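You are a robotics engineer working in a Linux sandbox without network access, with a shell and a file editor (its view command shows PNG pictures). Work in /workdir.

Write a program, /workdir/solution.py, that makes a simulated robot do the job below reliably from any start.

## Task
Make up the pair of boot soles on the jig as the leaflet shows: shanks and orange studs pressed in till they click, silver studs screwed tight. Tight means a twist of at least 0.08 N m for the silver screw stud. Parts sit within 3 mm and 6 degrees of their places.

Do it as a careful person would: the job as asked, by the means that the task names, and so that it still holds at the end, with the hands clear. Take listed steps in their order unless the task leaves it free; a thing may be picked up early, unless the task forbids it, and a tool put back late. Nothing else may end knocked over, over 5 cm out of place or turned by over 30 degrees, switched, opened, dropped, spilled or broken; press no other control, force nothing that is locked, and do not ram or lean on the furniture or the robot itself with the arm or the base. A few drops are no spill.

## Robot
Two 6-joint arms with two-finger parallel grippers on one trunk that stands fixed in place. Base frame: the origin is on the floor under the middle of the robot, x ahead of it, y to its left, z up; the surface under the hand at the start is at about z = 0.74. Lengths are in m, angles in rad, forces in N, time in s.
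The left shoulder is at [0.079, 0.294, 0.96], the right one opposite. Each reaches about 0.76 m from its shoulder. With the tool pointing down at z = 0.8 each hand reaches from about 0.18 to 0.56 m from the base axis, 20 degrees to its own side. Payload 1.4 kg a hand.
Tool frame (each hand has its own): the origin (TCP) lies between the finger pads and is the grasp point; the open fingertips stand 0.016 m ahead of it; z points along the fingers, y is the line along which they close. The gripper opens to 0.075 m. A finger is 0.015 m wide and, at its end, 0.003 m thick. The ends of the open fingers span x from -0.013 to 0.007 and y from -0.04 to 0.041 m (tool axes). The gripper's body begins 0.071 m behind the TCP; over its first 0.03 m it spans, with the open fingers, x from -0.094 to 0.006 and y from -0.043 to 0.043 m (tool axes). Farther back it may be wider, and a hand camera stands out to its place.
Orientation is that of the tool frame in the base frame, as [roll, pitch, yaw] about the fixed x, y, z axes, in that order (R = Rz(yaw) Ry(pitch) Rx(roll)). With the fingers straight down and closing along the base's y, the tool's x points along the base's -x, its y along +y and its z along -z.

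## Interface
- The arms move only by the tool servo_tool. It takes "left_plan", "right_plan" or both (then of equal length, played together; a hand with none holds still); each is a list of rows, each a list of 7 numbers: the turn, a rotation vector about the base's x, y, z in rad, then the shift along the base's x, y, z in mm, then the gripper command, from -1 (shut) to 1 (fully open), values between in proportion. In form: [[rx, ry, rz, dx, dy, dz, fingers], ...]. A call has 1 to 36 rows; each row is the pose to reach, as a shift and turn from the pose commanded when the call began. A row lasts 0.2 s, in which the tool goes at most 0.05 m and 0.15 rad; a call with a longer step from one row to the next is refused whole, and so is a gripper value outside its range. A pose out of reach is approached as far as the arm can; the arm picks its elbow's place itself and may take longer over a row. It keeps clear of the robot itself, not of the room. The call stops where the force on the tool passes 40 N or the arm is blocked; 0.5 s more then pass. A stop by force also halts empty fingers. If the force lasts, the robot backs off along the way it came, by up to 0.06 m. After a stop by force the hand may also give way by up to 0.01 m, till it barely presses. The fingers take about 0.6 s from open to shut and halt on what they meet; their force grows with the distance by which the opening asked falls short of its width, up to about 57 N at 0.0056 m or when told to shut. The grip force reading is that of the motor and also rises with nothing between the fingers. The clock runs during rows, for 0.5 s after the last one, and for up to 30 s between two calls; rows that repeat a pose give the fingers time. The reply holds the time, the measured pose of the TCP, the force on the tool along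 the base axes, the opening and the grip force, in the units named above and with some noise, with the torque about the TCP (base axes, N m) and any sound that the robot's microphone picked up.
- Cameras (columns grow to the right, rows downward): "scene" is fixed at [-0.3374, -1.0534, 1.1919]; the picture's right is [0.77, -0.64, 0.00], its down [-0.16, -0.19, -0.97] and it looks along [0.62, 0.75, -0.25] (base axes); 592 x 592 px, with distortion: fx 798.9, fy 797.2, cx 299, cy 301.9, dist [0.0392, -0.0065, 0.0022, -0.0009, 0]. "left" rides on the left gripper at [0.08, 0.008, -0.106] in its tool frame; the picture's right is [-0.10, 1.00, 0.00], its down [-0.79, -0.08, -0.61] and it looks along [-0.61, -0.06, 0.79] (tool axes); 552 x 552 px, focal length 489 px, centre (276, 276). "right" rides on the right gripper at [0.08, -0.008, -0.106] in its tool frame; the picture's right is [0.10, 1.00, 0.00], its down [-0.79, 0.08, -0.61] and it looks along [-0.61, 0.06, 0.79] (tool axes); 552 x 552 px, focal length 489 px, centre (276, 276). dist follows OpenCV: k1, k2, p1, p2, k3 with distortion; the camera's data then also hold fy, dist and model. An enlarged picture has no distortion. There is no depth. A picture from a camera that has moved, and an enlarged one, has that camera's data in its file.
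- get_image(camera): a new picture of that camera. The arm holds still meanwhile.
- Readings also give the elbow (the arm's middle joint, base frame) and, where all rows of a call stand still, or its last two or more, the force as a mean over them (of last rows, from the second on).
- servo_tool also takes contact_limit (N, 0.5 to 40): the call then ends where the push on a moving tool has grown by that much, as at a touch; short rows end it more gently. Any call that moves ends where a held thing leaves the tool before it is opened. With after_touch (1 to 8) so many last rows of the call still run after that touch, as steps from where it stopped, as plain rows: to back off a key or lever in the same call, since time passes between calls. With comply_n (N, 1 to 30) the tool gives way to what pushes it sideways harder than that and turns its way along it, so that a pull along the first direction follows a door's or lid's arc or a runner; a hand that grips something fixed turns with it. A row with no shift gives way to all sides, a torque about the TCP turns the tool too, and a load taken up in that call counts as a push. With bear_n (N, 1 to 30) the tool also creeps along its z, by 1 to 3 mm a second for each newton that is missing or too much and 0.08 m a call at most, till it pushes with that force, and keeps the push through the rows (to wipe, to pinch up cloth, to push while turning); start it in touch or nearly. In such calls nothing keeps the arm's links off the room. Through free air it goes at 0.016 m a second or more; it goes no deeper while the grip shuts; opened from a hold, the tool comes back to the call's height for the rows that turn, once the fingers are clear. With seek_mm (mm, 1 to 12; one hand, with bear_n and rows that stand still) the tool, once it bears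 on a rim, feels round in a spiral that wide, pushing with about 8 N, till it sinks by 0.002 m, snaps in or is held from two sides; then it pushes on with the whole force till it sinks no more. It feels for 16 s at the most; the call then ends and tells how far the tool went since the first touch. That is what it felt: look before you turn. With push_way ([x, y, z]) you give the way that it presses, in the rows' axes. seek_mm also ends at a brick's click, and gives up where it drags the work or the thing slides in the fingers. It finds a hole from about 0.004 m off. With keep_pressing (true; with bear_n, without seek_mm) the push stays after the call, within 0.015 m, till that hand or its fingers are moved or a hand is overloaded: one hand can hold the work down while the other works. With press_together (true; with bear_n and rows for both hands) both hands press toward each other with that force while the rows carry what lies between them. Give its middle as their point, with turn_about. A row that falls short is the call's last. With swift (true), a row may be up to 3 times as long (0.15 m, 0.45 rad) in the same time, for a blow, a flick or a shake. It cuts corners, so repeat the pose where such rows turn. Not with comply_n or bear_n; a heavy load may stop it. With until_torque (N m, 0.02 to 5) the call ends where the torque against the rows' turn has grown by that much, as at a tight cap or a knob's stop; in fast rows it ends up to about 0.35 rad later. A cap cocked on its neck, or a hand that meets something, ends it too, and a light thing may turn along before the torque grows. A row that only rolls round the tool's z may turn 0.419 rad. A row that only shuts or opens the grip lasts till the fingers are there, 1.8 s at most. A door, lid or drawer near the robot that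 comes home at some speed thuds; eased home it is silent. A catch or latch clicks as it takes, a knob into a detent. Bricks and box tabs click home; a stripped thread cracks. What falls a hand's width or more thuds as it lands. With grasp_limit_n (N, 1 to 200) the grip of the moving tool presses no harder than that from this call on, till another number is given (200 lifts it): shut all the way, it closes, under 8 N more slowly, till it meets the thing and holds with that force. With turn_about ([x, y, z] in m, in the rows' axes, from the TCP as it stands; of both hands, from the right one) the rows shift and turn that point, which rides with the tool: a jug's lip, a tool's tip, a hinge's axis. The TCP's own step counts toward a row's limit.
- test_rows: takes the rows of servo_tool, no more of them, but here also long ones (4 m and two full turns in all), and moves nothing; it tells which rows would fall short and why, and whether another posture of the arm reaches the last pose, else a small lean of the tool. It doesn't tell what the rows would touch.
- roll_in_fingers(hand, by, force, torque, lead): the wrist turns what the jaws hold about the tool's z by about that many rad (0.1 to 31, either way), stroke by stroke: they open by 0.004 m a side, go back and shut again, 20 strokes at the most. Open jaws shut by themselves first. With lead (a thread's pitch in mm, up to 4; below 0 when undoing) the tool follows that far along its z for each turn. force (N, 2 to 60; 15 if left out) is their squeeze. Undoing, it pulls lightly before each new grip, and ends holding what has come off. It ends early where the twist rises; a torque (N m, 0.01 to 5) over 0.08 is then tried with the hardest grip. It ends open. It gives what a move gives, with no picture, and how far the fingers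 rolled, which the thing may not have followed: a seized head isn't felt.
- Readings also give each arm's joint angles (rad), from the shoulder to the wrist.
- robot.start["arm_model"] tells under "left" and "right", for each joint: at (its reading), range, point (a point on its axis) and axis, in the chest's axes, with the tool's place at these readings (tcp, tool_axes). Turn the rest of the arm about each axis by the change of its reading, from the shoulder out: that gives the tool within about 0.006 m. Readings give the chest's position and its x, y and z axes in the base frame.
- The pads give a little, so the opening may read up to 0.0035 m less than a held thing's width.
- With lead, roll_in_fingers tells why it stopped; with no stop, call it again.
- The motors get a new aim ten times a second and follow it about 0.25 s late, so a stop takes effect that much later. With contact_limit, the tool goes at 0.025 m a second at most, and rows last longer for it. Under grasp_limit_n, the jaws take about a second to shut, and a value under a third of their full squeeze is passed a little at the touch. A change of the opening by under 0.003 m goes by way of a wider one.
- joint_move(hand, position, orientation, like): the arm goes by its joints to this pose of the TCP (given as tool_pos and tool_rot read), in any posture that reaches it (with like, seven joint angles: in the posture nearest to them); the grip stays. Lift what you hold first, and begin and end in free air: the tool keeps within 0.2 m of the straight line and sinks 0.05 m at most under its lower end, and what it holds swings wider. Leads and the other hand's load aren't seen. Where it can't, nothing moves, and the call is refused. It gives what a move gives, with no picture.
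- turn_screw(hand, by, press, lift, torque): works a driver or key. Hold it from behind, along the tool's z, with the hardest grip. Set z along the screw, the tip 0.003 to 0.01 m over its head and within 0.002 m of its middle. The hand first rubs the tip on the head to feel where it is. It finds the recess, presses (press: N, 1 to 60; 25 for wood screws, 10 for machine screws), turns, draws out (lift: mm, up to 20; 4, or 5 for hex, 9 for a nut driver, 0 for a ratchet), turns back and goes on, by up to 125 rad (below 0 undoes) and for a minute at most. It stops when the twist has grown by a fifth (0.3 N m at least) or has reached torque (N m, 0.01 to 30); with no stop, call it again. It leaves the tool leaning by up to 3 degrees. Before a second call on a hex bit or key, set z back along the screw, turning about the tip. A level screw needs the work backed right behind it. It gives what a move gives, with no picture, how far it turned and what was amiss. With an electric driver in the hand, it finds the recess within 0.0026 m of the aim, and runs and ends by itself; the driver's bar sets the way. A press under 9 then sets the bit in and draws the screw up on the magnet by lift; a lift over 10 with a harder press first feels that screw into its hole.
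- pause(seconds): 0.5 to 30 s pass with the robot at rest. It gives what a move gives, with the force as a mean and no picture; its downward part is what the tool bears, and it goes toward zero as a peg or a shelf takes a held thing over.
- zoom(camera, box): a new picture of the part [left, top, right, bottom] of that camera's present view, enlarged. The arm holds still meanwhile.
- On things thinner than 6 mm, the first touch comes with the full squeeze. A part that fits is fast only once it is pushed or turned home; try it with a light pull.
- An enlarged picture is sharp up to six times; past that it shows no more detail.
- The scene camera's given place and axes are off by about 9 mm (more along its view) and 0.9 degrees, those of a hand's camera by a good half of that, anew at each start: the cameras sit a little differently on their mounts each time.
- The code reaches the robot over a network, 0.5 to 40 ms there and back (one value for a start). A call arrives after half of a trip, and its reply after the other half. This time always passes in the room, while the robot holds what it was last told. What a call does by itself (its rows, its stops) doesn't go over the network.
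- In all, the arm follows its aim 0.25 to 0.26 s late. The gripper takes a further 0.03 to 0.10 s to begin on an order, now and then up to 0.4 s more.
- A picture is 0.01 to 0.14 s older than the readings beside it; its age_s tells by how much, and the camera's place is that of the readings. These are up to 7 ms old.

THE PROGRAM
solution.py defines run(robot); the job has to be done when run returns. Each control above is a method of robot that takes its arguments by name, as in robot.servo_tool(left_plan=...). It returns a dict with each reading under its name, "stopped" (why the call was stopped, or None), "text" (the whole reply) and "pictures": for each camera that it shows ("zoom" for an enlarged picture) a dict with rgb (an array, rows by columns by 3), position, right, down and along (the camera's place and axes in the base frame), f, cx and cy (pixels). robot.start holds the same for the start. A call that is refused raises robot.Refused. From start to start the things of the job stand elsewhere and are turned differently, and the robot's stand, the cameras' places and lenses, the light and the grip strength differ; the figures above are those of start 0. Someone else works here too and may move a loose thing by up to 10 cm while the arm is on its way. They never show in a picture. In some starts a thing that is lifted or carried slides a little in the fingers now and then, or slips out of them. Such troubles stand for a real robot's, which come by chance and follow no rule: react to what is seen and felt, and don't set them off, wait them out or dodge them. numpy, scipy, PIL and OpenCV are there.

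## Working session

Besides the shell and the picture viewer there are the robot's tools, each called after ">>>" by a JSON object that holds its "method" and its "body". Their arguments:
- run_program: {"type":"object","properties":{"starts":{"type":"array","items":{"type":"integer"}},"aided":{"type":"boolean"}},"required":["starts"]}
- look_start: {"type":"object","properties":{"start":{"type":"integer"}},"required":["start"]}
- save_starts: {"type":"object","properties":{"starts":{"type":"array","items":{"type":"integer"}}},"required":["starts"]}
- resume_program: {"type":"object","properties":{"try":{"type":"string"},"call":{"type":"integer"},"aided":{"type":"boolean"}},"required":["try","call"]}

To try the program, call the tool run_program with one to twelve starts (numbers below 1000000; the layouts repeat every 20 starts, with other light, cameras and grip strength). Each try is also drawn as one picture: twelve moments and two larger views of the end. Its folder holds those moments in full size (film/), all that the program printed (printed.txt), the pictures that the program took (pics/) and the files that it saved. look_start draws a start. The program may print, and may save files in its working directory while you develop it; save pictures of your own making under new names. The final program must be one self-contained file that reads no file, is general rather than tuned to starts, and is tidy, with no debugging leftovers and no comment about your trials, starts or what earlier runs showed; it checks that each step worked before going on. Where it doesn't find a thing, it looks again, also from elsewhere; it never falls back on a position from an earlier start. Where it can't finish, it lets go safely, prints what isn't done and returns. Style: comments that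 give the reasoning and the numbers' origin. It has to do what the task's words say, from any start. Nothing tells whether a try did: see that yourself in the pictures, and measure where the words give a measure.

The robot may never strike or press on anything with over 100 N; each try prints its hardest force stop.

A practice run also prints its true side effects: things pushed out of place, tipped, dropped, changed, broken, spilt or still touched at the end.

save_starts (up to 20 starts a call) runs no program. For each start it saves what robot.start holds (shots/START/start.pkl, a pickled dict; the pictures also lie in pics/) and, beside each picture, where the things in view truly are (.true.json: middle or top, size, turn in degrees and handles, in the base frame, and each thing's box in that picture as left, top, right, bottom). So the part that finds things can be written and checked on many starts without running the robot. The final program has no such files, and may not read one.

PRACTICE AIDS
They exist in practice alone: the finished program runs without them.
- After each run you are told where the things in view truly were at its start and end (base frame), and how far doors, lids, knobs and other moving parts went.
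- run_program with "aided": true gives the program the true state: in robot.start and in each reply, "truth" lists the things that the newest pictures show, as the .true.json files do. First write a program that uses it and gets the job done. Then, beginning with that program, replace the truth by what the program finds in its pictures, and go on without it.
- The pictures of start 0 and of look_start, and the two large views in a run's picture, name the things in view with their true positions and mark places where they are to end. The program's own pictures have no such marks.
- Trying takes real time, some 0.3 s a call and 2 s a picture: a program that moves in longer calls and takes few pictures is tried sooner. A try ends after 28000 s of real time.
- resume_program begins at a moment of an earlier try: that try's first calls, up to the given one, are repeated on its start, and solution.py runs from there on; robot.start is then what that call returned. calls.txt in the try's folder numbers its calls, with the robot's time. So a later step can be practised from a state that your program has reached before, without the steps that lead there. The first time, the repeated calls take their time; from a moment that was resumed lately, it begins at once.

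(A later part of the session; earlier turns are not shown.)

View /tmp/v.png

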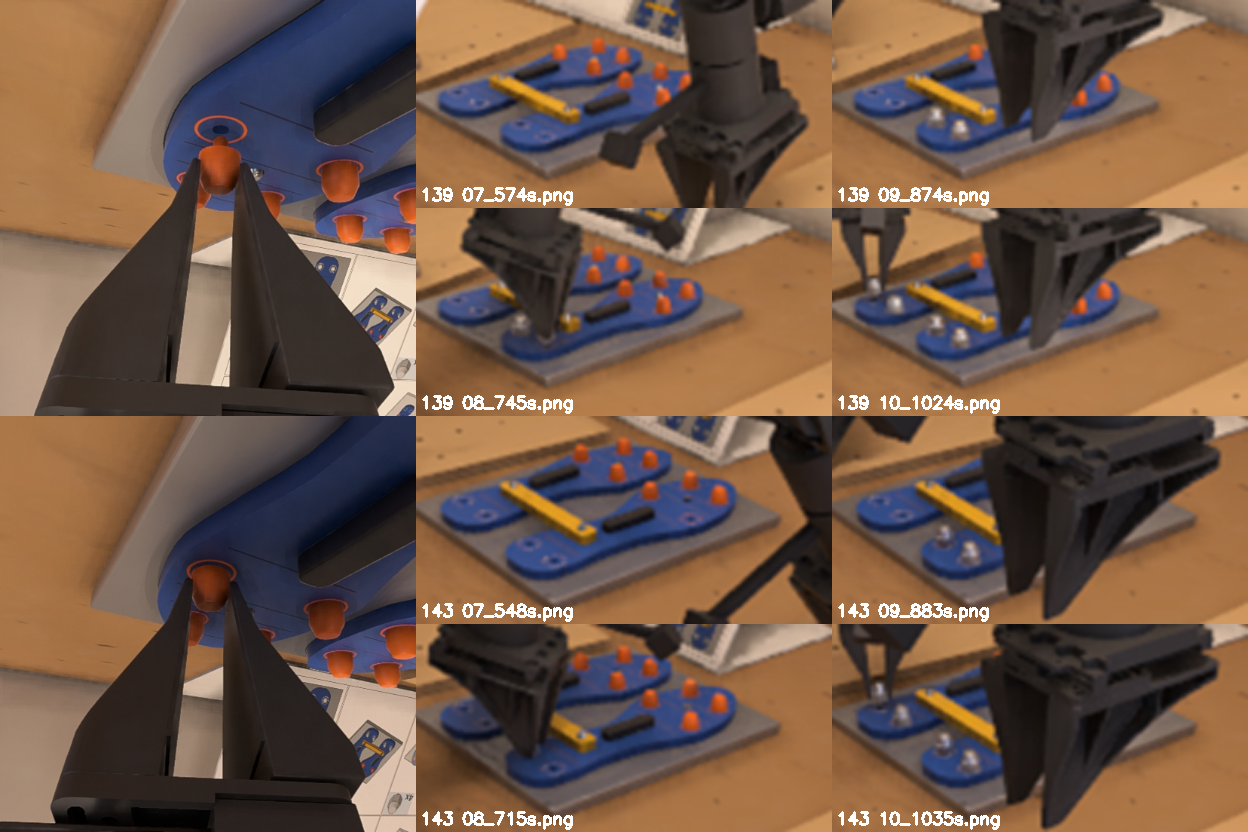

